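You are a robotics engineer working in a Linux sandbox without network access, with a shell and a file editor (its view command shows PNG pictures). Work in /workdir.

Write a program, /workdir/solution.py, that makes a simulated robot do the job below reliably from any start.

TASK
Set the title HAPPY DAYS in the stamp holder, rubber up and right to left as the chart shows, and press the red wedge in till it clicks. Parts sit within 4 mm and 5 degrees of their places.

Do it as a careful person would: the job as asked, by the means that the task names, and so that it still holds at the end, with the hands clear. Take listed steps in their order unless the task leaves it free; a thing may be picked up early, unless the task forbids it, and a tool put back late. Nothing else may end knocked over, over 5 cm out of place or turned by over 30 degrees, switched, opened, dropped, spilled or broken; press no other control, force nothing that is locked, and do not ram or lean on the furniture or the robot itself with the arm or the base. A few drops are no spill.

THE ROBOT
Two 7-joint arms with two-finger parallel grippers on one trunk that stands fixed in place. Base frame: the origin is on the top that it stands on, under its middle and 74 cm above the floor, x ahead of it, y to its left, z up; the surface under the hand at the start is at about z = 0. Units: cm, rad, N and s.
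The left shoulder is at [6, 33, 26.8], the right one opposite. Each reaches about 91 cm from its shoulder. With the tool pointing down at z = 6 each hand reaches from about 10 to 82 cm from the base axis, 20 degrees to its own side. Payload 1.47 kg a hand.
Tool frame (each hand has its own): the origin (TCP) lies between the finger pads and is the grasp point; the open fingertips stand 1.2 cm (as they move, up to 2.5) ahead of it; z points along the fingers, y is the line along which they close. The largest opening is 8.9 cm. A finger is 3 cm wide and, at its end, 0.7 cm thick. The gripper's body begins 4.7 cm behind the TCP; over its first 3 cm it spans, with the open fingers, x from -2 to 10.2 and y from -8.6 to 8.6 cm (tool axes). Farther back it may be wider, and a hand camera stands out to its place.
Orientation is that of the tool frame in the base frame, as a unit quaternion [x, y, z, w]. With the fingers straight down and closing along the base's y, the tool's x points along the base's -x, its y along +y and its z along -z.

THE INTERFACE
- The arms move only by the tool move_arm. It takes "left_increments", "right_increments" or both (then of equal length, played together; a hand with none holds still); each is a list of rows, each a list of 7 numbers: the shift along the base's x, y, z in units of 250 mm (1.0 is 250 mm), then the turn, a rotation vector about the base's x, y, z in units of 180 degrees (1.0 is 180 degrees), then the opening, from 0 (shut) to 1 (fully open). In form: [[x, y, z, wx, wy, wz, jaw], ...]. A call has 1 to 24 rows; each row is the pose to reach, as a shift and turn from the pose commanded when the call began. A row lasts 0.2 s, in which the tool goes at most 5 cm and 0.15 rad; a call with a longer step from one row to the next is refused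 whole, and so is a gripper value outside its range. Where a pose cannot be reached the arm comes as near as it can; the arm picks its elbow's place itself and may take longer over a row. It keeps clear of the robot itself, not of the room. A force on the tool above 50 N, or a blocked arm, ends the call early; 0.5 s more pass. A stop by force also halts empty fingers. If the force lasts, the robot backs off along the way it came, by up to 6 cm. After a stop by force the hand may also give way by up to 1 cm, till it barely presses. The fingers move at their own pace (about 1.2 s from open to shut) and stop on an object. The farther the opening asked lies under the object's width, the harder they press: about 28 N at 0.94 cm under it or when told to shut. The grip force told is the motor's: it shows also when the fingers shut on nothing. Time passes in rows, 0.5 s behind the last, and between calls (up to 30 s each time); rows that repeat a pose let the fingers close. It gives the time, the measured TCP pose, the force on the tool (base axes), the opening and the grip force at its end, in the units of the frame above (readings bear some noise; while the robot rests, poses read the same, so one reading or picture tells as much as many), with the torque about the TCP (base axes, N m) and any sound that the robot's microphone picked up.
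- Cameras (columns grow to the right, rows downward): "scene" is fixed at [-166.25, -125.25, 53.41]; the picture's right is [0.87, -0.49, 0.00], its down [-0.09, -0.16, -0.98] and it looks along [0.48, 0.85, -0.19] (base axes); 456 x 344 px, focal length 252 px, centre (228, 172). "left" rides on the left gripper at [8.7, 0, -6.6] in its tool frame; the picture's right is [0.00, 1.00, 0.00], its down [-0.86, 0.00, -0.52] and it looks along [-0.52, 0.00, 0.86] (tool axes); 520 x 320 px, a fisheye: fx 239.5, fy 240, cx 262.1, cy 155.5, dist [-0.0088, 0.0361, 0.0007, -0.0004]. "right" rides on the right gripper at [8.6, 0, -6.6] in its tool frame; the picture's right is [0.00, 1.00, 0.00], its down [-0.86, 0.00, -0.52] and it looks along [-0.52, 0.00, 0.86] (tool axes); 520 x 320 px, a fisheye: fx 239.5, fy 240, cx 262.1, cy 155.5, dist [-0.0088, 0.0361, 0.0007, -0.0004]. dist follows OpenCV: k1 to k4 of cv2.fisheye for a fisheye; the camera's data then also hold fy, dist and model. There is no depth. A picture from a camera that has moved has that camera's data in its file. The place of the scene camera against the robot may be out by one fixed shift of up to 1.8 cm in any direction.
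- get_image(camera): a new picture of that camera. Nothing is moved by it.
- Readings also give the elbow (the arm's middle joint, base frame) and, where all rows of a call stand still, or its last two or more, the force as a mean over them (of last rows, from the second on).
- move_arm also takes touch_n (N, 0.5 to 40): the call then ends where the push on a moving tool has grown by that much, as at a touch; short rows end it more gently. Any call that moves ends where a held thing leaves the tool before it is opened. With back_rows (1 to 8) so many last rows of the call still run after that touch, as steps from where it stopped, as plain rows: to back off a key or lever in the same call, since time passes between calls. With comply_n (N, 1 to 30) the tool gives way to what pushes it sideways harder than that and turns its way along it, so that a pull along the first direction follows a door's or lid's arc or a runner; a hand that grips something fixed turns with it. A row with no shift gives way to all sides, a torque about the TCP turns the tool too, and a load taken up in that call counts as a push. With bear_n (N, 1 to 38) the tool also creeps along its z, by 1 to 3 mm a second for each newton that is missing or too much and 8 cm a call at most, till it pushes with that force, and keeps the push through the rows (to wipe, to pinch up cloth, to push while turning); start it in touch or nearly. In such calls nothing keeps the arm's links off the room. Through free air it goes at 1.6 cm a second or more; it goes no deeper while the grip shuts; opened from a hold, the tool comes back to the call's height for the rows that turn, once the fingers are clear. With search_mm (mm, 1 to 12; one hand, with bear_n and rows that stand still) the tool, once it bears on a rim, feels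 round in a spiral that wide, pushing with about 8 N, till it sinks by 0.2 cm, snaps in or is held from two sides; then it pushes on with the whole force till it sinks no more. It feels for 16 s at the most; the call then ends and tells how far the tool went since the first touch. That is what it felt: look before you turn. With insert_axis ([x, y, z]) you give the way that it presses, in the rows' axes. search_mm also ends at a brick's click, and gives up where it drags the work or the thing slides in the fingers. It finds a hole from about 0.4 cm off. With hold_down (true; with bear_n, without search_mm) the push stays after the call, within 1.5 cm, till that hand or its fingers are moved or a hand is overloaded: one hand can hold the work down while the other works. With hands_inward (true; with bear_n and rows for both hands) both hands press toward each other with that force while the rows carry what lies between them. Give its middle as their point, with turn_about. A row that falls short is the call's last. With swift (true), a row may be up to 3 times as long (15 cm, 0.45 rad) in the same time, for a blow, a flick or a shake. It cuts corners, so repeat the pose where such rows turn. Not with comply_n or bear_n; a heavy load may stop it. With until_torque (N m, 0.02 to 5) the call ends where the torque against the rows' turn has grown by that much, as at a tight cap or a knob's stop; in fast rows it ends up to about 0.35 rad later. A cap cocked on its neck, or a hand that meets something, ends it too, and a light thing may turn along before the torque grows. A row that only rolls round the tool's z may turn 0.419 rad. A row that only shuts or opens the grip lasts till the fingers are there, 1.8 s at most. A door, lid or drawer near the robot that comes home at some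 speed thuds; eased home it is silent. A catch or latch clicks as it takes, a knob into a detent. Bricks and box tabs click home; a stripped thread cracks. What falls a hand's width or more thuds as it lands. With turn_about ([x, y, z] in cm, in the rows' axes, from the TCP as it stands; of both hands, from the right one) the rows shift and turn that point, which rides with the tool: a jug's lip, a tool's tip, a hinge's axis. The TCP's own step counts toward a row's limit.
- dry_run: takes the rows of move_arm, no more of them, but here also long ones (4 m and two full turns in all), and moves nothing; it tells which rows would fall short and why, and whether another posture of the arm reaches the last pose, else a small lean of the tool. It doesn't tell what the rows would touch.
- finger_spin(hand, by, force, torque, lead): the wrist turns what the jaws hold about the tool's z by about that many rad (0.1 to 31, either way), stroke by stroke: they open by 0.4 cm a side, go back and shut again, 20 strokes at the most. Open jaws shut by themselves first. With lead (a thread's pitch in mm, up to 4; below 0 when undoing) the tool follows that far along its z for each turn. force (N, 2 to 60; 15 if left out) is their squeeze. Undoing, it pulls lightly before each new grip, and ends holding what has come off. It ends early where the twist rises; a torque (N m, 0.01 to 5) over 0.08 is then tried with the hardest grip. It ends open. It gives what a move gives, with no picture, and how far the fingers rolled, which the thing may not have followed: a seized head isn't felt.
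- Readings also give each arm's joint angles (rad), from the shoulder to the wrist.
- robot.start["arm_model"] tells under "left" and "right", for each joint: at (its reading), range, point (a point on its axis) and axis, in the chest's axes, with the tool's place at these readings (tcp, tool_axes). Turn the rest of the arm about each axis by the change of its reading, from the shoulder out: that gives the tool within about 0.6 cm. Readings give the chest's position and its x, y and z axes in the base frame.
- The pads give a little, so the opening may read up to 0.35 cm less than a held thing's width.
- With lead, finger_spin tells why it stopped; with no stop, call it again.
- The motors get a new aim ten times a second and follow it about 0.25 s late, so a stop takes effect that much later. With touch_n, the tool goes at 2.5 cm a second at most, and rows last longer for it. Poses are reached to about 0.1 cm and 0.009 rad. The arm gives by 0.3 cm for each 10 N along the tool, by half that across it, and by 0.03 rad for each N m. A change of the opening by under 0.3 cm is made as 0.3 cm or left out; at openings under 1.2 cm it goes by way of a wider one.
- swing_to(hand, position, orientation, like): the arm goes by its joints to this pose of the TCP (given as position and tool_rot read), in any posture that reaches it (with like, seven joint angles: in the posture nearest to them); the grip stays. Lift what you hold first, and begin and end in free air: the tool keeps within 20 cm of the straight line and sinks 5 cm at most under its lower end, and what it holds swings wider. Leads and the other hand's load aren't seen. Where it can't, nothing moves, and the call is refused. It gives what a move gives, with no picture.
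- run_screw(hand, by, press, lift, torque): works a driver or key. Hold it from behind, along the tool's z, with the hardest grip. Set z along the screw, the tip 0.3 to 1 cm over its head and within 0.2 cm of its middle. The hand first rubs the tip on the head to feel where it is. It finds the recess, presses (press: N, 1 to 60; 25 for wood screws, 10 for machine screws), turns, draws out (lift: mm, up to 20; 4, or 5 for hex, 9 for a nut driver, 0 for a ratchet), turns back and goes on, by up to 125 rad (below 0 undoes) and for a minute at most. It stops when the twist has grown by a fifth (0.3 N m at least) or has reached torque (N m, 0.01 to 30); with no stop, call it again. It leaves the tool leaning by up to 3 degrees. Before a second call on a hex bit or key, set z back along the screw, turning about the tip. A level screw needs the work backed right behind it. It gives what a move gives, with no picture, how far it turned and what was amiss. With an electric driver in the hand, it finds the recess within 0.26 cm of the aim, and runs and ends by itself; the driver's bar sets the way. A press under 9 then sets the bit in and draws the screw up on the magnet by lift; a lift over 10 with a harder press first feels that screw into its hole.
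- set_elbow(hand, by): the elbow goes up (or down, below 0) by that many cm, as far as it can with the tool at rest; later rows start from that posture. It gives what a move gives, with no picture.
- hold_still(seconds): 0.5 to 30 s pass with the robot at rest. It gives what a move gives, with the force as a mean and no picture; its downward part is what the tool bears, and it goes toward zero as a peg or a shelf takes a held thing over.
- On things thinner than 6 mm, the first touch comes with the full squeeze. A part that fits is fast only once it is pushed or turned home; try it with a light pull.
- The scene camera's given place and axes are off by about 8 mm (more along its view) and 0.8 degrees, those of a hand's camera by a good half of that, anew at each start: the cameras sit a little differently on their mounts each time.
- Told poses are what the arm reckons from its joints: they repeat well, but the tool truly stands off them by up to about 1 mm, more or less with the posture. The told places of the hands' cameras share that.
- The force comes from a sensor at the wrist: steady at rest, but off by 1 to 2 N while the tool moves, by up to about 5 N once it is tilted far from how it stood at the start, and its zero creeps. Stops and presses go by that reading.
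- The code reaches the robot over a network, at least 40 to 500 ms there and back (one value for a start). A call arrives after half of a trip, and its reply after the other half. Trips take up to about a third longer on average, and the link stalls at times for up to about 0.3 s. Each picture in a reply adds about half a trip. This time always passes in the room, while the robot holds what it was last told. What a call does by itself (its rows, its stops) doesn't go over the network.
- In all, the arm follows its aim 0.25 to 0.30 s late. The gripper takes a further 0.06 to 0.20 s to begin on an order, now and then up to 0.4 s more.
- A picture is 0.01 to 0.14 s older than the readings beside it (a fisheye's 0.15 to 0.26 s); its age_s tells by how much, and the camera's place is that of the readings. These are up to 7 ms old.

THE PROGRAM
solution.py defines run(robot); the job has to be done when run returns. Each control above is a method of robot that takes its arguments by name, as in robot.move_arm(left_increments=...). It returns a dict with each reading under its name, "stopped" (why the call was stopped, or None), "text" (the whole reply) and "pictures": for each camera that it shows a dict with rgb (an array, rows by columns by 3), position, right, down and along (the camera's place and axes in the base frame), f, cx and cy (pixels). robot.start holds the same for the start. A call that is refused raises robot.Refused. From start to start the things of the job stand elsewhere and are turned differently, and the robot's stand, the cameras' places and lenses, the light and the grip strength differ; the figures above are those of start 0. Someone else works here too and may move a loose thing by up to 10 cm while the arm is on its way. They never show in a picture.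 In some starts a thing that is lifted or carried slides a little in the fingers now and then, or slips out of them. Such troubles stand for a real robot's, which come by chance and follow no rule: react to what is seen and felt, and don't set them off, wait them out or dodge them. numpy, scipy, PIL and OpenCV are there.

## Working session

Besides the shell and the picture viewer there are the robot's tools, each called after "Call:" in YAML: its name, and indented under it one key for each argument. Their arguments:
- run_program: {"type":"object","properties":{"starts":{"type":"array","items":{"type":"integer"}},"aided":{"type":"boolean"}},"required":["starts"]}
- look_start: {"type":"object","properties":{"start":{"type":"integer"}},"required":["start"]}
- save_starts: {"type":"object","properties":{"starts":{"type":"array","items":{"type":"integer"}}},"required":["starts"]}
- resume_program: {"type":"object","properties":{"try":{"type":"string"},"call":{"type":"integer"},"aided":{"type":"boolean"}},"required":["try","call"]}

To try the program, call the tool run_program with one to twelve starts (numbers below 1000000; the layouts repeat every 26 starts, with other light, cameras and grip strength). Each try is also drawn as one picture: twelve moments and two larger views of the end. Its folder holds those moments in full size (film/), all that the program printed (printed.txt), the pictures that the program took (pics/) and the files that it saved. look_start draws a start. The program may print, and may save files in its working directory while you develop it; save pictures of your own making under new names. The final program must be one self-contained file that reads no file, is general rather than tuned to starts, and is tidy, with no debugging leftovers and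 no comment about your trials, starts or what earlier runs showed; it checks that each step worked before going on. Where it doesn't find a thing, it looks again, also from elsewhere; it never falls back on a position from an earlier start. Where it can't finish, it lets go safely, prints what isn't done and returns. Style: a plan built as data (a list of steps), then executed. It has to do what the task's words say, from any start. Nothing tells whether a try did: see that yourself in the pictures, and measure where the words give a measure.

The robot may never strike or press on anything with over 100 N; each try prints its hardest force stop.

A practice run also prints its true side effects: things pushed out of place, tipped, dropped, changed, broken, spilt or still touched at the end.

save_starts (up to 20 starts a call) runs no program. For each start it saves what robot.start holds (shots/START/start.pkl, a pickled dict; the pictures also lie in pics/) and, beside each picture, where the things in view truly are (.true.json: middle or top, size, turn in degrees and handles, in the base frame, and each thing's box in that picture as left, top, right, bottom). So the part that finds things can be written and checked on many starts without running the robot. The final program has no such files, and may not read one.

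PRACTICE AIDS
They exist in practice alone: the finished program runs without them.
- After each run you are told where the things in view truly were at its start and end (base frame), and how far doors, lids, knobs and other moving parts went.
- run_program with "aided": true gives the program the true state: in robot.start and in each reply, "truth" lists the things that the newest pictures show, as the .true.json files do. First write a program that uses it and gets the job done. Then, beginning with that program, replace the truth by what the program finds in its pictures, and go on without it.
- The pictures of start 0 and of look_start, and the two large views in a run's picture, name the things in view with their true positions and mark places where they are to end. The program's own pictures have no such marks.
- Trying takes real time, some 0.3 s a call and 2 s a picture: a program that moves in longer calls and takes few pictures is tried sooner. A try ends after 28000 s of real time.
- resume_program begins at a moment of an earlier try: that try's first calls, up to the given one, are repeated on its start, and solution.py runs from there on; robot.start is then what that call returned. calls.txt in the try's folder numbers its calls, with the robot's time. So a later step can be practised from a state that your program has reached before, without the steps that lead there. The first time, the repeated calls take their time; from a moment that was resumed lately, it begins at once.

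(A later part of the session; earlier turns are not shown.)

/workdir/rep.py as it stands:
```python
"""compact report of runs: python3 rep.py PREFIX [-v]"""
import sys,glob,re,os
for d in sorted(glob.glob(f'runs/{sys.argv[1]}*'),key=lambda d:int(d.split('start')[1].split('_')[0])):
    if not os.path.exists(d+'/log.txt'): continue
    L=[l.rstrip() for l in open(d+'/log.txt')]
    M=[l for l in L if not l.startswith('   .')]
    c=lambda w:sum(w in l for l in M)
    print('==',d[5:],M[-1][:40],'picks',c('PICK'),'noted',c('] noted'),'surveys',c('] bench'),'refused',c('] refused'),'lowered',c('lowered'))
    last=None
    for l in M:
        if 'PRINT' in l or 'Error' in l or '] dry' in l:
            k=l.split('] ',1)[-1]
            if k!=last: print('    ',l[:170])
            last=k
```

Call:
run_program:
  starts: [163,180,181,165,166,172,178,170,174,175,157,159]

```text
start 163: the program ran to its end; ended at 801 s after 424 calls; force stops 0; side effects: none; picture: runs/026_start163/film.png
truly, at the start (base frame, cm): letter h stamp middle [34.1, 13.0, 3.0], turned -6.0 degrees; letter a stamp middle [24.0, -22.0, 3.0], turned 29.0 degrees; letter p stamp middle [15.8, 10.7, 0.9], turned 59.0 degrees; letter p stamp middle [32.5, -28.5, 3.0], turned -83.0 degrees; letter y stamp middle [23.7, -35.7, 3.0], turned 164.0 degrees; star stamp middle [39.9, 10.2, 3.0], turned 15.0 degrees; letter d stamp middle [36.9, -21.0, 3.0], turned 31.0 degrees; letter a stamp middle [20.8, 16.3, 3.0], turned -45.0 degrees; letter y stamp middle [33.7, 24.4, 3.0], turned -43.0 degrees; letter s stamp middle [17.9, -31.9, 1.2], turned 100.0 degrees; red wedge middle [43.7, 25.8, 3.0], turned -50.0 degrees; wedge stand middle [40.0, 19.5, 2.3], turned -90.0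 degrees; letter b stamp middle [32.5, 9.0, 3.0], turned -86.0 degrees; letter v stamp middle [25.5, 20.0, 3.0], turned -90.0 degrees; stamp chart middle [48.5, -7.0, 7.8], turned -90.0 degrees; stamp holder middle [30.5, -7.0, 2.7], turned -90.0 degrees
truly, at the end (base frame, cm): letter h stamp middle [30.5, -15.8, 4.2], turned -90.0 degrees; letter a stamp middle [30.5, -14.0, 4.2], turned -90.0 degrees; letter p stamp middle [30.5, -10.4, 4.2], turned -90.0 degrees; letter p stamp middle [30.5, -12.2, 4.2], turned -90.0 degrees; letter y stamp middle [30.5, -1.4, 4.2], turned -90.0 degrees; star stamp middle [30.5, -6.8, 4.2], turned -90.0 degrees; letter d stamp middle [30.5, -5.0, 4.2], turned -90.0 degrees; letter a stamp middle [30.5, -3.2, 4.2], turned -90.0 degrees; letter y stamp middle [30.5, -8.6, 4.2], turned -90.0 degrees; letter s stamp middle [30.5, 0.4, 4.2], turned -90.0 degrees; red wedge middle [30.5, 2.2, 4.2], turned 91.0 degrees; stamp holder middle [30.5, -6.9, 2.7], turned -90.0 degrees; green project board middle [37.0, -7.0, 1.2], turned -90.0 degrees; letter r stamp middle [39.5, -26.0, 3.0], turned -96.0 degrees; stamp chart middle [48.5, -7.0, 7.8], turned -90.0 degrees; letter b stamp middle [32.5, 9.0, 3.0], turned -86.0 degrees
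[112s] H: it is no longer where it was seen
[468s] D: it slipped out of the fingers

start 180: the program ran to its end; ended at 691 s after 403 calls; force stops 0; side effects: none; picture: runs/026_start180/film.png
truly, at the start (base frame, cm): letter h stamp middle [32.5, 29.5, 3.0], turned -86.0 degrees; letter a stamp middle [22.1, -5.4, 3.0], turned 143.0 degrees; letter p stamp middle [22.6, 23.2, 3.0], turned 17.0 degrees; letter p stamp middle [32.5, -13.5, 3.0], turned -83.0 degrees; letter y stamp middle [28.6, -20.5, 3.0], turned 92.0 degrees; star stamp middle [39.5, 27.0, 3.0], turned -86.0 degrees; letter d stamp middle [35.3, -1.5, 3.0], turned -2.0 degrees; letter a stamp middle [18.2, 27.2, 1.6], turned 68.0 degrees; letter y stamp middle [35.2, 36.9, 3.0], turned 127.0 degrees; letter s stamp middle [21.1, -15.5, 3.0], turned 87.0 degrees; red wedge middle [40.5, 40.2, 3.0], turned 32.0 degrees; stamp chart middle [48.5, 8.0, 7.8], turned -90.0 degrees; green project board middle [37.0, 8.0, 1.2], turned -90.0 degrees; letter r stamp middle [39.5, -11.0, 3.0], turned -96.0 degrees; stamp holder middle [30.5, 8.0, 2.7], turned -90.0 degrees; letter b stamp middle [32.5, 24.0, 3.0], turned -86.0 degrees
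truly, at the end (base frame, cm): letter h stamp middle [30.5, -0.8, 4.2], turned -90.0 degrees; letter a stamp middle [30.5, 1.0, 4.2], turned -90.0 degrees; letter p stamp middle [30.5, 2.8, 4.2], turned -90.0 degrees; letter p stamp middle [30.5, 4.6, 4.2], turned -90.0 degrees; letter y stamp middle [30.5, 13.6, 4.2], turned -90.0 degrees; star stamp middle [30.5, 8.2, 4.2], turned -90.0 degrees; letter d stamp middle [30.5, 10.0, 4.2], turned -90.0 degrees; letter a stamp middle [30.5, 11.8, 4.2], turned -90.0 degrees; letter y stamp middle [30.5, 6.4, 4.2], turned -90.0 degrees; letter s stamp middle [30.5, 15.4, 4.2], turned -90.0 degrees; red wedge middle [30.5, 17.2, 4.2], turned -90.0 degrees; stamp holder middle [30.5, 8.0, 2.7], turned -90.0 degrees; green project board middle [37.0, 8.0, 1.2], turned -90.0 degrees; letter r stamp middle [39.5, -11.0, 3.0], turned -96.0 degrees; stamp chart middle [48.5, 8.0, 7.8], turned -90.0 degrees; letter b stamp middle [32.5, 24.0, 3.0], turned -86.0 degrees
[356s] A: it slipped out of the fingers
[462s] Y: it slipped out of the fingers

start 181: the program ran to its end; ended at 737 s after 388 calls; force stops 0; side effects: none; picture: runs/026_start181/film.png
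truly, at the start (base frame, cm): letter h stamp middle [32.5, 24.5, 3.0], turned -86.0 degrees; letter a stamp middle [15.7, -13.6, 1.6], turned 129.0 degrees; letter p stamp middle [28.6, 19.0, 3.0], turned 161.0 degrees; letter p stamp middle [32.5, -18.5, 3.0], turned -83.0 degrees; letter y stamp middle [23.3, -28.1, 3.0], turned 179.0 degrees; star stamp middle [45.0, 25.0, 3.0], turned 91.0 degrees; letter d stamp middle [32.5, -13.0, 3.0], turned -96.0 degrees; letter a stamp middle [18.9, 25.4, 1.6], turned 87.0 degrees; letter y stamp middle [37.1, 35.4, 3.0], turned 171.0 degrees; letter s stamp middle [18.8, -17.9, 1.6], turned 21.0 degrees; red wedge middle [41.2, 26.6, 3.2], turned -15.0 degrees; wedge stand middle [40.0, 29.5, 2.3], turned -90.0 degrees; stamp chart middle [48.5, 3.0, 7.8], turned -90.0 degrees; letter r stamp middle [39.5, -16.0, 3.0], turned -96.0 degrees; stamp holder middle [30.5, 3.0, 2.7], turned -90.0 degrees; green project board middle [37.0, 3.0, 1.2], turned -90.0 degrees
truly, at the end (base frame, cm): letter h stamp middle [30.6, -5.8, 4.2], turned -90.0 degrees; letter a stamp middle [30.6, 6.8, 4.2], turned -90.0 degrees; letter p stamp middle [30.5, -0.4, 4.2], turned -90.0 degrees; letter p stamp middle [30.6, -2.2, 4.2], turned -90.0 degrees; letter y stamp middle [30.5, 1.4, 4.2], turned -90.0 degrees; star stamp middle [30.5, 3.2, 4.2], turned -90.0 degrees; letter d stamp middle [30.5, 5.0, 4.2], turned -90.0 degrees; letter a stamp middle [30.5, -4.0, 4.2], turned -90.0 degrees; letter y stamp middle [30.6, 8.6, 4.2], turned -90.0 degrees; letter s stamp middle [30.5, 10.4, 4.2], turned -90.0 degrees; red wedge middle [30.5, 12.2, 4.2], turned 90.0 degrees; stamp holder middle [30.5, 3.1, 2.7], turned -90.0 degrees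; green project board middle [37.0, 3.0, 1.2], turned -90.0 degrees; letter r stamp middle [39.5, -16.0, 3.0], turned -96.0 degrees; stamp chart middle [48.5, 3.0, 7.8], turned -90.0 degrees; letter b stamp middle [32.5, 19.0, 3.0], turned -86.0 degrees
[140s] A: it slipped out of the fingers

start 165: the program ran to its end; ended at 582 s after 337 calls; force stops 0; side effects: none; picture: runs/026_start165/film.png
truly, at the start (base frame, cm): letter h stamp middle [32.5, 24.5, 3.0], turned -86.0 degrees; letter a stamp middle [17.3, -18.7, 1.2], turned 109.0 degrees; letter p stamp middle [22.3, 16.4, 3.0], turned -126.0 degrees; letter p stamp middle [32.5, -18.5, 3.0], turned -83.0 degrees; letter y stamp middle [19.3, -29.7, 1.6], turned -178.0 degrees; star stamp middle [36.7, 15.7, 3.0], turned -118.0 degrees; letter d stamp middle [34.7, -12.6, 3.0], turned 179.0 degrees; letter a stamp middle [28.6, 23.3, 3.0], turned -177.0 degrees; letter y stamp middle [33.3, 34.7, 3.0], turned -146.0 degrees; letter s stamp middle [23.2, -21.4, 3.0], turned -166.0 degrees; red wedge middle [36.6, 27.0, 3.0], turned -36.0 degrees; wedge stand middle [40.0, 29.5, 2.3], turned -90.0 degrees; letter v stamp middle [25.5, 30.0, 3.0], turned -90.0 degrees; letter b stamp middle [32.5, 19.0, 3.0], turned -86.0 degrees; stamp chart middle [48.5, 3.0, 7.8], turned -90.0 degrees; red twine middle [26.2, 51.2, 0.5]
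truly, at the end (base frame, cm): letter h stamp middle [30.6, -5.8, 4.2], turned -90.0 degrees; letter a stamp middle [30.6, 6.8, 4.2], turned -90.0 degrees; letter p stamp middle [30.5, -0.4, 4.2], turned -90.0 degrees; letter p stamp middle [30.5, -2.2, 4.2], turned -90.0 degrees; letter y stamp middle [30.5, 8.6, 4.2], turned -90.0 degrees; star stamp middle [30.6, 3.2, 4.2], turned -90.0 degrees; letter d stamp middle [30.5, 5.0, 4.2], turned -90.0 degrees; letter a stamp middle [30.5, -4.0, 4.2], turned -90.0 degrees; letter y stamp middle [30.6, 1.4, 4.2], turned -90.0 degrees; letter s stamp middle [30.6, 10.4, 4.2], turned -90.0 degrees; red wedge middle [30.5, 12.1, 4.2], turned -90.0 degrees; stamp holder middle [30.5, 3.0, 2.7], turned -90.0 degrees; green project board middle [37.0, 3.0, 1.2], turned -90.0 degrees; letter r stamp middle [39.5, -16.0, 3.0], turned -96.0 degrees; stamp chart middle [48.5, 3.0, 7.8], turned -90.0 degrees; letter b stamp middle [32.5, 19.0, 3.0], turned -86.0 degrees

start 166: the program ran to its end; ended at 701 s after 403 calls; force stops 0; side effects: none; picture: runs/026_start166/film.png
truly, at the start (base frame, cm): letter h stamp middle [27.5, 19.5, 3.0], turned -86.0 degrees; letter a stamp middle [12.7, -13.8, 1.6], turned -140.0 degrees; letter p stamp middle [17.3, 13.5, 3.0], turned 149.0 degrees; letter p stamp middle [27.5, -23.5, 3.0], turned -83.0 degrees; letter y stamp middle [20.6, -35.0, 3.0], turned 110.0 degrees; star stamp middle [38.7, 17.6, 3.0], turned -14.0 degrees; letter d stamp middle [28.4, -19.6, 3.0], turned 71.0 degrees; letter a stamp middle [23.3, 19.1, 3.0], turned 12.0 degrees; letter y stamp middle [27.6, 27.7, 3.0], turned 158.0 degrees; letter s stamp middle [11.5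, -22.2, 0.9], turned 60.0 degrees; red wedge middle [34.0, 28.4, 3.0], turned 38.0 degrees; stamp chart middle [43.5, -2.0, 7.8], turned -90.0 degrees; letter r stamp middle [34.5, -21.0, 3.0], turned -96.0 degrees; wedge stand middle [35.0, 24.5, 2.3], turned -90.0 degrees; green project board middle [32.0, -2.0, 1.2], turned -90.0 degrees; stamp holder middle [25.5, -2.0, 2.7], turned -90.0 degrees
truly, at the end (base frame, cm): letter h stamp middle [25.6, -10.8, 4.2], turned -90.0 degrees; letter a stamp middle [25.6, 1.8, 4.2], turned -90.0 degrees; letter p stamp middle [25.6, -5.4, 4.2], turned -90.0 degrees; letter p stamp middle [25.6, -7.2, 4.2], turned -90.0 degrees; letter y stamp middle [25.6, -3.6, 4.2], turned -90.0 degrees; star stamp middle [25.6, -1.8, 4.2], turned -90.0 degrees; letter d stamp middle [25.5, 0.0, 4.2], turned -90.0 degrees; letter a stamp middle [25.6, -9.0, 4.2], turned -90.0 degrees; letter y stamp middle [25.5, 3.6, 4.2], turned -90.0 degrees; letter s stamp middle [25.6, 5.4, 4.2], turned -90.0 degrees; red wedge middle [25.6, 7.1, 4.2], turned 91.0 degrees; stamp holder middle [25.6, -2.0, 2.7], turned -90.0 degrees; green project board middle [32.0, -2.0, 1.2], turned -90.0 degrees; letter r stamp middle [34.5, -21.0, 3.0], turned -96.0 degrees; stamp chart middle [43.5, -2.0, 7.8], turned -90.0 degrees; letter b stamp middle [27.5, 14.0, 3.0], turned -86.0 degrees
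truly, parts that move: door lever turns from 0 (shut) to 40 (open) degrees: -0 at the start, -0 to -0 on the way, -0 at the end
[214s] Y: the grip missed

start 172: the program ran to its end; ended at 692 s after 334 calls; force stops 0; side effects: none; picture: runs/026_start172/film.png
truly, at the start (base frame, cm): letter h stamp middle [32.5, 14.5, 3.0], turned -86.0 degrees; letter a stamp middle [25.1, -18.7, 3.0], turned 126.0 degrees; letter p stamp middle [21.1, 7.8, 3.0], turned -150.0 degrees; letter p stamp middle [32.5, -28.5, 3.0], turned -83.0 degrees; letter y stamp middle [16.8, -29.0, 0.9], turned 170.0 degrees; star stamp middle [41.4, 14.4, 3.0], turned 87.0 degrees; letter d stamp middle [35.8, -15.4, 3.0], turned -119.0 degrees; letter a stamp middle [17.7, 16.2, 1.6], turned -164.0 degrees; letter y stamp middle [34.5, 24.8, 3.0], turned 142.0 degrees; letter s stamp middle [24.8, -25.9, 3.0], turned -116.0 degrees; red wedge middle [43.2, 22.0, 3.0], turned 67.0 degrees; stamp chart middle [48.5, -7.0, 7.8], turned -90.0 degrees; wedge stand middle [40.0, 19.5, 2.3], turned -90.0 degrees; stamp holder middle [30.5, -7.0, 2.7], turned -90.0 degrees; green project board middle [37.0, -7.0, 1.2], turned -90.0 degrees; letter b stamp middle [32.5, 9.0, 3.0], turned -86.0 degrees
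truly, at the end (base frame, cm): letter h stamp middle [30.5, -15.8, 4.2], turned -90.0 degrees; letter a stamp middle [30.5, -14.0, 4.2], turned -90.0 degrees; letter p stamp middle [30.5, -12.2, 4.2], turned -90.0 degrees; letter p stamp middle [30.5, -10.4, 4.2], turned -90.0 degrees; letter y stamp middle [30.6, -1.4, 4.2], turned -90.0 degrees; star stamp middle [30.5, -6.8, 4.2], turned -90.0 degrees; letter d stamp middle [30.5, -5.0, 4.2], turned -90.0 degrees; letter a stamp middle [30.5, -3.2, 4.2], turned -90.0 degrees; letter y stamp middle [30.5, -8.6, 4.2], turned -90.0 degrees; letter s stamp middle [30.5, 0.4, 4.2], turned -90.0 degrees; red wedge middle [30.5, 2.2, 4.2], turned 90.0 degrees; stamp holder middle [30.5, -7.0, 2.7], turned -90.0 degrees; green project board middle [37.0, -7.0, 1.2], turned -90.0 degrees; letter r stamp middle [39.5, -26.0, 3.0], turned -96.0 degrees; stamp chart middle [48.5, -7.0, 7.8], turned -90.0 degrees; letter b stamp middle [32.5, 9.0, 3.0], turned -86.0 degrees
[190s] P: it is no longer where it was seen

start 178: the program ran to its end; ended at 633 s after 362 calls; force stops 0; side effects: none; picture: runs/026_start178/film.png
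truly, at the start (base frame, cm): letter h stamp middle [27.5, 24.5, 3.0], turned -86.0 degrees; letter a stamp middle [19.3, -5.1, 3.0], turned -82.0 degrees; letter p stamp middle [16.0, 13.0, 3.0], turned -71.0 degrees; letter p stamp middle [29.3, -17.4, 3.0], turned -29.0 degrees; letter y stamp middle [20.5, -24.0, 3.0], turned -93.0 degrees; star stamp middle [31.4, 20.0, 3.0], turned -142.0 degrees; letter d stamp middle [27.5, -13.0, 3.0], turned -96.0 degrees; letter a stamp middle [15.7, 21.3, 3.0], turned 105.0 degrees; letter y stamp middle [29.5, 31.7, 3.0], turned 106.0 degrees; letter s stamp middle [11.7, -20.2, 1.2], turned -87.0 degrees; red wedge middle [39.1, 29.8, 3.0], turned -3.0 degrees; stamp chart middle [43.5, 3.0, 7.8], turned -90.0 degrees; letter r stamp middle [34.5, -16.0, 3.0], turned -96.0 degrees; green project board middle [32.0, 3.0, 1.2], turned -90.0 degrees; stamp holder middle [25.5, 3.0, 2.7], turned -90.0 degrees; wedge stand middle [35.0, 29.5, 2.3], turned -90.0 degrees
truly, at the end (base frame, cm): letter h stamp middle [25.5, -5.8, 4.2], turned -90.0 degrees; letter a stamp middle [25.5, -4.0, 4.2], turned -90.0 degrees; letter p stamp middle [25.5, -2.2, 4.2], turned -90.0 degrees; letter p stamp middle [25.5, -0.4, 4.2], turned -90.0 degrees; letter y stamp middle [25.5, 1.4, 4.2], turned -90.0 degrees; star stamp middle [25.4, 3.2, 4.2], turned -90.0 degrees; letter d stamp middle [25.5, 5.0, 4.2], turned -90.0 degrees; letter a stamp middle [25.4, 6.8, 4.2], turned -90.0 degrees; letter y stamp middle [25.5, 8.6, 4.2], turned -90.0 degrees; letter s stamp middle [25.4, 10.4, 4.2], turned -90.0 degrees; red wedge middle [25.5, 12.2, 4.2], turned 91.0 degrees; stamp holder middle [25.5, 3.0, 2.7], turned -90.0 degrees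; green project board middle [32.0, 3.0, 1.2], turned -90.0 degrees; letter r stamp middle [34.5, -16.0, 3.0], turned -96.0 degrees; stamp chart middle [43.5, 3.0, 7.8], turned -90.0 degrees; letter b stamp middle [27.5, 19.0, 3.0], turned -86.0 degrees

start 170: the program ran to its end; ended at 581 s after 314 calls; force stops 0; side effects: none; picture: runs/026_start170/film.png
truly, at the start (base frame, cm): letter h stamp middle [34.6, 13.9, 3.0], turned -70.0 degrees; letter a stamp middle [20.7, -25.8, 3.0], turned 134.0 degrees; letter p stamp middle [25.4, 6.1, 3.0], turned -179.0 degrees; letter p stamp middle [32.5, -28.5, 3.0], turned -83.0 degrees; letter y stamp middle [21.7, -36.2, 3.0], turned -86.0 degrees; star stamp middle [40.7, 6.0, 3.0], turned -123.0 degrees; letter d stamp middle [36.2, -19.3, 3.0], turned 135.0 degrees; letter a stamp middle [19.1, 17.1, 1.6], turned 83.0 degrees; letter y stamp middle [36.6, 26.0, 3.0], turned 2.0 degrees; letter s stamp middle [22.5, -30.3, 3.0], turned -165.0 degrees; red wedge middle [40.1, 23.4, 3.0], turned 91.0 degrees; wedge stand middle [40.0, 19.5, 2.3], turned -90.0 degrees; letter v stamp middle [25.5, 20.0, 3.0], turned -90.0 degrees; letter b stamp middle [32.5, 9.0, 3.0], turned -86.0 degrees; stamp chart middle [48.5, -7.0, 7.8], turned -90.0 degrees; stamp holder middle [30.5, -7.0, 2.7], turned -90.0 degrees
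truly, at the end (base frame, cm): letter h stamp middle [30.5, -15.8, 4.2], turned -90.0 degrees; letter a stamp middle [30.6, -14.0, 4.2], turned -90.0 degrees; letter p stamp middle [30.6, -10.4, 4.2], turned -90.0 degrees; letter p stamp middle [30.6, -12.2, 4.2], turned -90.0 degrees; letter y stamp middle [30.6, -1.4, 4.2], turned -90.0 degrees; star stamp middle [30.6, -6.8, 4.2], turned -90.0 degrees; letter d stamp middle [30.5, -5.0, 4.2], turned -90.0 degrees; letter a stamp middle [30.5, -3.2, 4.2], turned -90.0 degrees; letter y stamp middle [30.5, -8.6, 4.2], turned -90.0 degrees; letter s stamp middle [30.6, 0.4, 4.2], turned -90.0 degrees; red wedge middle [30.5, 2.2, 4.2], turned -90.0 degrees; stamp holder middle [30.5, -7.0, 2.7], turned -90.0 degrees; green project board middle [37.0, -7.0, 1.2], turned -90.0 degrees; letter r stamp middle [39.5, -26.0, 3.0], turned -96.0 degrees; stamp chart middle [48.5, -7.0, 7.8], turned -90.0 degrees; letter b stamp middle [32.5, 9.0, 3.0], turned -86.0 degrees
truly, parts that move: door lever turns from 0 (shut) to 40 (open) degrees: -0 at the start, -0 to -0 on the way, -0 at the end

start 174: the program ran to its end; ended at 627 s after 338 calls; force stops 0; side effects: none; picture: runs/026_start174/film.png
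truly, at the start (base frame, cm): letter h stamp middle [32.5, 9.5, 3.0], turned -86.0 degrees; letter a stamp middle [25.8, -16.1, 3.0], turned -86.0 degrees; letter p stamp middle [19.0, 6.3, 1.6], turned 109.0 degrees; letter p stamp middle [32.5, -34.9, 3.0], turned -26.0 degrees; letter y stamp middle [21.5, -37.3, 3.0], turned 63.0 degrees; star stamp middle [41.7, 2.8, 3.0], turned 161.0 degrees; letter d stamp middle [36.0, -22.9, 3.0], turned -158.0 degrees; letter a stamp middle [26.7, 11.1, 3.0], turned 166.0 degrees; letter y stamp middle [37.1, 22.0, 3.0], turned -101.0 degrees; letter s stamp middle [26.2, -28.4, 3.0], turned -157.0 degrees; red wedge middle [44.3, 14.6, 3.0], turned 99.0 degrees; letter r stamp middle [39.5, -31.0, 3.0], turned -96.0 degrees; stamp chart middle [48.5, -12.0, 7.8], turned -90.0 degrees; stamp holder middle [30.5, -12.0, 2.7], turned -90.0 degrees; green project board middle [37.0, -12.0, 1.2], turned -90.0 degrees; letter o stamp middle [32.5, -39.0, 3.0], turned -83.0 degrees
truly, at the end (base frame, cm): letter h stamp middle [30.6, -20.8, 4.2], turned -90.0 degrees; letter a stamp middle [30.6, -19.0, 4.2], turned -90.0 degrees; letter p stamp middle [30.5, -15.4, 4.2], turned -90.0 degrees; letter p stamp middle [30.6, -17.2, 4.2], turned -90.0 degrees; letter y stamp middle [30.6, -6.4, 4.2], turned -90.0 degrees; star stamp middle [30.5, -11.8, 4.2], turned -90.0 degrees; letter d stamp middle [30.5, -10.0, 4.2], turned -90.0 degrees; letter a stamp middle [30.5, -8.2, 4.2], turned -90.0 degrees; letter y stamp middle [30.5, -13.6, 4.2], turned -90.0 degrees; letter s stamp middle [30.6, -4.6, 4.2], turned -90.0 degrees; red wedge middle [30.5, -2.8, 4.2], turned -90.0 degrees; stamp holder middle [30.5, -11.9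, 2.7], turned -90.0 degrees; green project board middle [37.0, -12.0, 1.2], turned -90.0 degrees; letter r stamp middle [39.5, -31.0, 3.0], turned -96.0 degrees; stamp chart middle [48.5, -12.0, 7.8], turned -90.0 degrees; letter b stamp middle [32.5, 4.0, 3.0], turned -86.0 degrees

start 175: the program ran to its end; ended at 437 s after 262 calls; force stops 0; side effects: none; picture: runs/026_start175/film.png
truly, at the start (base frame, cm): letter h stamp middle [32.5, 19.5, 3.0], turned -86.0 degrees; letter a stamp middle [19.2, -14.2, 1.6], turned 174.0 degrees; letter p stamp middle [18.9, 6.2, 1.6], turned -52.0 degrees; letter p stamp middle [33.2, -22.9, 3.0], turned -74.0 degrees; letter y stamp middle [21.2, -27.2, 3.0], turned -11.0 degrees; star stamp middle [41.0, 18.4, 3.0], turned -48.0 degrees; letter d stamp middle [35.9, -15.1, 3.0], turned -134.0 degrees; letter a stamp middle [16.9, 22.8, 1.6], turned 1.0 degrees; letter y stamp middle [32.5, 25.0, 3.0], turned -83.0 degrees; letter s stamp middle [27.8, -21.8, 3.0], turned -99.0 degrees; red wedge middle [40.0, 24.5, 3.4], turned -90.0 degrees; letter b stamp middle [32.5, 14.0, 3.0], turned -86.0 degrees; letter r stamp middle [39.5, -21.0, 3.0], turned -96.0 degrees; stamp chart middle [48.5, -2.0, 7.8], turned -90.0 degrees; stamp holder middle [30.5, -2.0, 2.7], turned -90.0 degrees; wedge stand middle [40.0, 24.5, 2.3], turned -90.0 degrees
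truly, at the end (base frame, cm): letter h stamp middle [30.5, -10.8, 4.2], turned -90.0 degrees; letter a stamp middle [30.5, 1.8, 4.2], turned -90.0 degrees; letter p stamp middle [30.5, -5.4, 4.2], turned -90.0 degrees; letter p stamp middle [30.5, -7.2, 4.2], turned -90.0 degrees; letter y stamp middle [30.5, 3.6, 4.2], turned -90.0 degrees; star stamp middle [30.5, -1.8, 4.2], turned -90.0 degrees; letter d stamp middle [30.5, 0.0, 4.2], turned -90.0 degrees; letter a stamp middle [30.5, -9.0, 4.2], turned -90.0 degrees; letter y stamp middle [30.5, -3.6, 4.2], turned -90.0 degrees; letter s stamp middle [30.6, 5.4, 4.2], turned -90.0 degrees; red wedge middle [30.5, 7.1, 4.2], turned 91.0 degrees; stamp holder middle [30.5, -2.0, 2.7], turned -90.0 degrees; green project board middle [37.0, -2.0, 1.2], turned -90.0 degrees; letter r stamp middle [39.5, -21.0, 3.0], turned -96.0 degrees; stamp chart middle [48.5, -2.0, 7.8], turned -90.0 degrees; letter b stamp middle [32.5, 14.0, 3.0], turned -86.0 degrees

start 157: the program ran to its end; ended at 503 s after 281 calls; force stops 0; side effects: none; picture: runs/026_start157/film.png
truly, at the start (base frame, cm): letter h stamp middle [33.8, 24.5, 3.0], turned 134.0 degrees; letter a stamp middle [24.8, -10.2, 3.0], turned 8.0 degrees; letter p stamp middle [15.8, 22.2, 1.6], turned 116.0 degrees; letter p stamp middle [32.5, -18.5, 3.0], turned -83.0 degrees; letter y stamp middle [28.6, -30.1, 3.0], turned 141.0 degrees; star stamp middle [41.5, 24.0, 3.0], turned 77.0 degrees; letter d stamp middle [36.3, -11.9, 3.0], turned 58.0 degrees; letter a stamp middle [27.3, 24.8, 3.0], turned -18.0 degrees; letter y stamp middle [35.0, 33.3, 3.0], turned -69.0 degrees; letter s stamp middle [18.4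, -16.8, 1.6], turned 161.0 degrees; red wedge middle [45.1, 27.2, 3.0], turned -94.0 degrees; stamp chart middle [48.5, 3.0, 7.8], turned -90.0 degrees; green project board middle [37.0, 3.0, 1.2], turned -90.0 degrees; letter r stamp middle [39.5, -16.0, 3.0], turned -96.0 degrees; stamp holder middle [30.5, 3.0, 2.7], turned -90.0 degrees; letter v stamp middle [25.5, 30.0, 3.0], turned -90.0 degrees
truly, at the end (base frame, cm): letter h stamp middle [30.4, -5.8, 4.2], turned -90.0 degrees; letter a stamp middle [30.5, 6.8, 4.2], turned -90.0 degrees; letter p stamp middle [30.4, -0.4, 4.2], turned -90.0 degrees; letter p stamp middle [30.5, -2.2, 4.2], turned -90.0 degrees; letter y stamp middle [30.4, 1.4, 4.2], turned -90.0 degrees; star stamp middle [30.5, 3.2, 4.2], turned -90.0 degrees; letter d stamp middle [30.5, 5.0, 4.2], turned -90.0 degrees; letter a stamp middle [30.5, -4.0, 4.2], turned -90.0 degrees; letter y stamp middle [30.5, 8.6, 4.2], turned -90.0 degrees; letter s stamp middle [30.5, 10.4, 4.2], turned -90.0 degrees; red wedge middle [30.5, 12.1, 4.2], turned 89.0 degrees; stamp holder middle [30.5, 3.0, 2.7], turned -90.0 degrees; green project board middle [37.0, 3.0, 1.2], turned -90.0 degrees; letter r stamp middle [39.5, -16.0, 3.0], turned -96.0 degrees; stamp chart middle [48.5, 3.0, 7.8], turned -90.0 degrees; letter b stamp middle [32.5, 19.0, 3.0], turned -86.0 degrees

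start 159: the program ran to its end; ended at 543 s after 288 calls; force stops 0; side effects: none; picture: runs/026_start159/film.png
truly, at the start (base frame, cm): letter h stamp middle [32.5, 24.5, 3.0], turned -86.0 degrees; letter a stamp middle [20.7, -8.1, 3.0], turned -128.0 degrees; letter p stamp middle [17.9, 15.8, 1.6], turned 23.0 degrees; letter p stamp middle [32.5, -18.5, 3.0], turned -83.0 degrees; letter y stamp middle [23.8, -29.3, 3.0], turned -15.0 degrees; star stamp middle [39.5, 22.0, 3.0], turned -86.0 degrees; letter d stamp middle [32.5, -13.0, 3.0], turned -96.0 degrees; letter a stamp middle [18.7, 21.1, 1.6], turned 131.0 degrees; letter y stamp middle [32.5, 30.0, 3.0], turned -83.0 degrees; letter s stamp middle [17.4, -17.2, 1.6], turned -79.0 degrees; red wedge middle [34.1, 37.1, 3.0], turned -170.0 degrees; stamp chart middle [48.5, 3.0, 7.8], turned -90.0 degrees; letter r stamp middle [39.5, -16.0, 3.0], turned -96.0 degrees; stamp holder middle [30.5, 3.0, 2.7], turned -90.0 degrees; green project board middle [37.0, 3.0, 1.2], turned -90.0 degrees; wedge stand middle [40.0, 29.5, 2.3], turned -90.0 degrees
truly, at the end (base frame, cm): letter h stamp middle [30.5, -5.8, 4.2], turned -90.0 degrees; letter a stamp middle [30.5, -4.0, 4.2], turned -90.0 degrees; letter p stamp middle [30.4, -0.4, 4.2], turned -90.0 degrees; letter p stamp middle [30.4, -2.2, 4.2], turned -90.0 degrees; letter y stamp middle [30.4, 1.4, 4.2], turned -90.0 degrees; star stamp middle [30.5, 3.2, 4.2], turned -90.0 degrees; letter d stamp middle [30.5, 5.0, 4.2], turned -90.0 degrees; letter a stamp middle [30.5, 6.8, 4.2], turned -90.0 degrees; letter y stamp middle [30.4, 8.6, 4.2], turned -90.0 degrees; letter s stamp middle [30.4,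 10.4, 4.2], turned -90.0 degrees; red wedge middle [30.5, 12.1, 4.2], turned 89.0 degrees; stamp holder middle [30.5, 3.0, 2.7], turned -90.0 degrees; green project board middle [37.0, 3.0, 1.2], turned -90.0 degrees; letter r stamp middle [39.5, -16.0, 3.0], turned -96.0 degrees; stamp chart middle [48.5, 3.0, 7.8], turned -90.0 degrees; letter b stamp middle [32.5, 19.0, 3.0], turned -86.0 degrees
```

```bash
cd /workdir && python3 rep.py 026; sed -n 1,30p t56.py
```

```text
== 026_start157 [503s #58] END cpu 19 picks 11 noted 2 surveys 1 refused 0 lowered 12
== 026_start159 [543s #52] END cpu 19 picks 11 noted 2 surveys 1 refused 0 lowered 11
== 026_start163 [801s #89] END cpu 46 picks 17 noted 11 surveys 1 refused 0 lowered 12
     [112s #19] PRINT H: it is no longer where it was seen
     [468s #57] PRINT D: it slipped out of the fingers
== 026_start165 [582s #69] END cpu 39 picks 14 noted 6 surveys 1 refused 0 lowered 14
== 026_start166 [700s #70] END cpu 39 picks 14 noted 7 surveys 1 refused 0 lowered 13
     [214s #28] PRINT Y: the grip missed
== 026_start170 [581s #52] END cpu 19 picks 11 noted 2 surveys 1 refused 0 lowered 14
== 026_start172 [692s #66] END cpu 38 picks 14 noted 6 surveys 1 refused 0 lowered 11
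     [190s #23] PRINT P: it is no longer where it was seen
== 026_start174 [626s #66] END cpu 25 picks 14 noted 5 surveys 1 refused 0 lowered 13
== 026_start175 [437s #52] END cpu 22 picks 11 noted 2 surveys 1 refused 0 lowered 11
== 026_start178 [633s #68] END cpu 35 picks 14 noted 6 surveys 1 refused 0 lowered 14
== 026_start180 [690s #78] END cpu 37 picks 16 noted 8 surveys 1 refused 0 lowered 11
     [356s #37] PRINT A: it slipped out of the fingers
     [462s #48] PRINT Y: it slipped out of the fingers
== 026_start181 [737s #70] END cpu 29 picks 15 noted 7 surveys 1 refused 0 lowered 14
     [140s #17] PRINT A: it slipped out of the fingers
import glob,re
for f in sorted(glob.glob('runs/02[1234]*/log.txt')):
    L=open(f).read().split('STEP put the wedge')
    if len(L)<2 or 'STEP press' not in L[1]: continue
    a,b=L[1].split('STEP press'); b=b.split('STEP check')[0]
    aft=re.findall(r'after (\[.*?\])',a)[-1]
    G=[(re.search(r'\[[-\d.]+, [-\d.]+, ([-\d.]+)\]',l)[1],'S' if 'snap' in l or 'click' in l else '') for l in b.splitlines() if 'glide' in l and 'stopped' in l]
    print(f[5:-8].replace('start',''),aft.replace('  ',' '),'early' if re.search('snap|click',a) else '',' '.join(x+y for x,y in G),end=' | ')
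```

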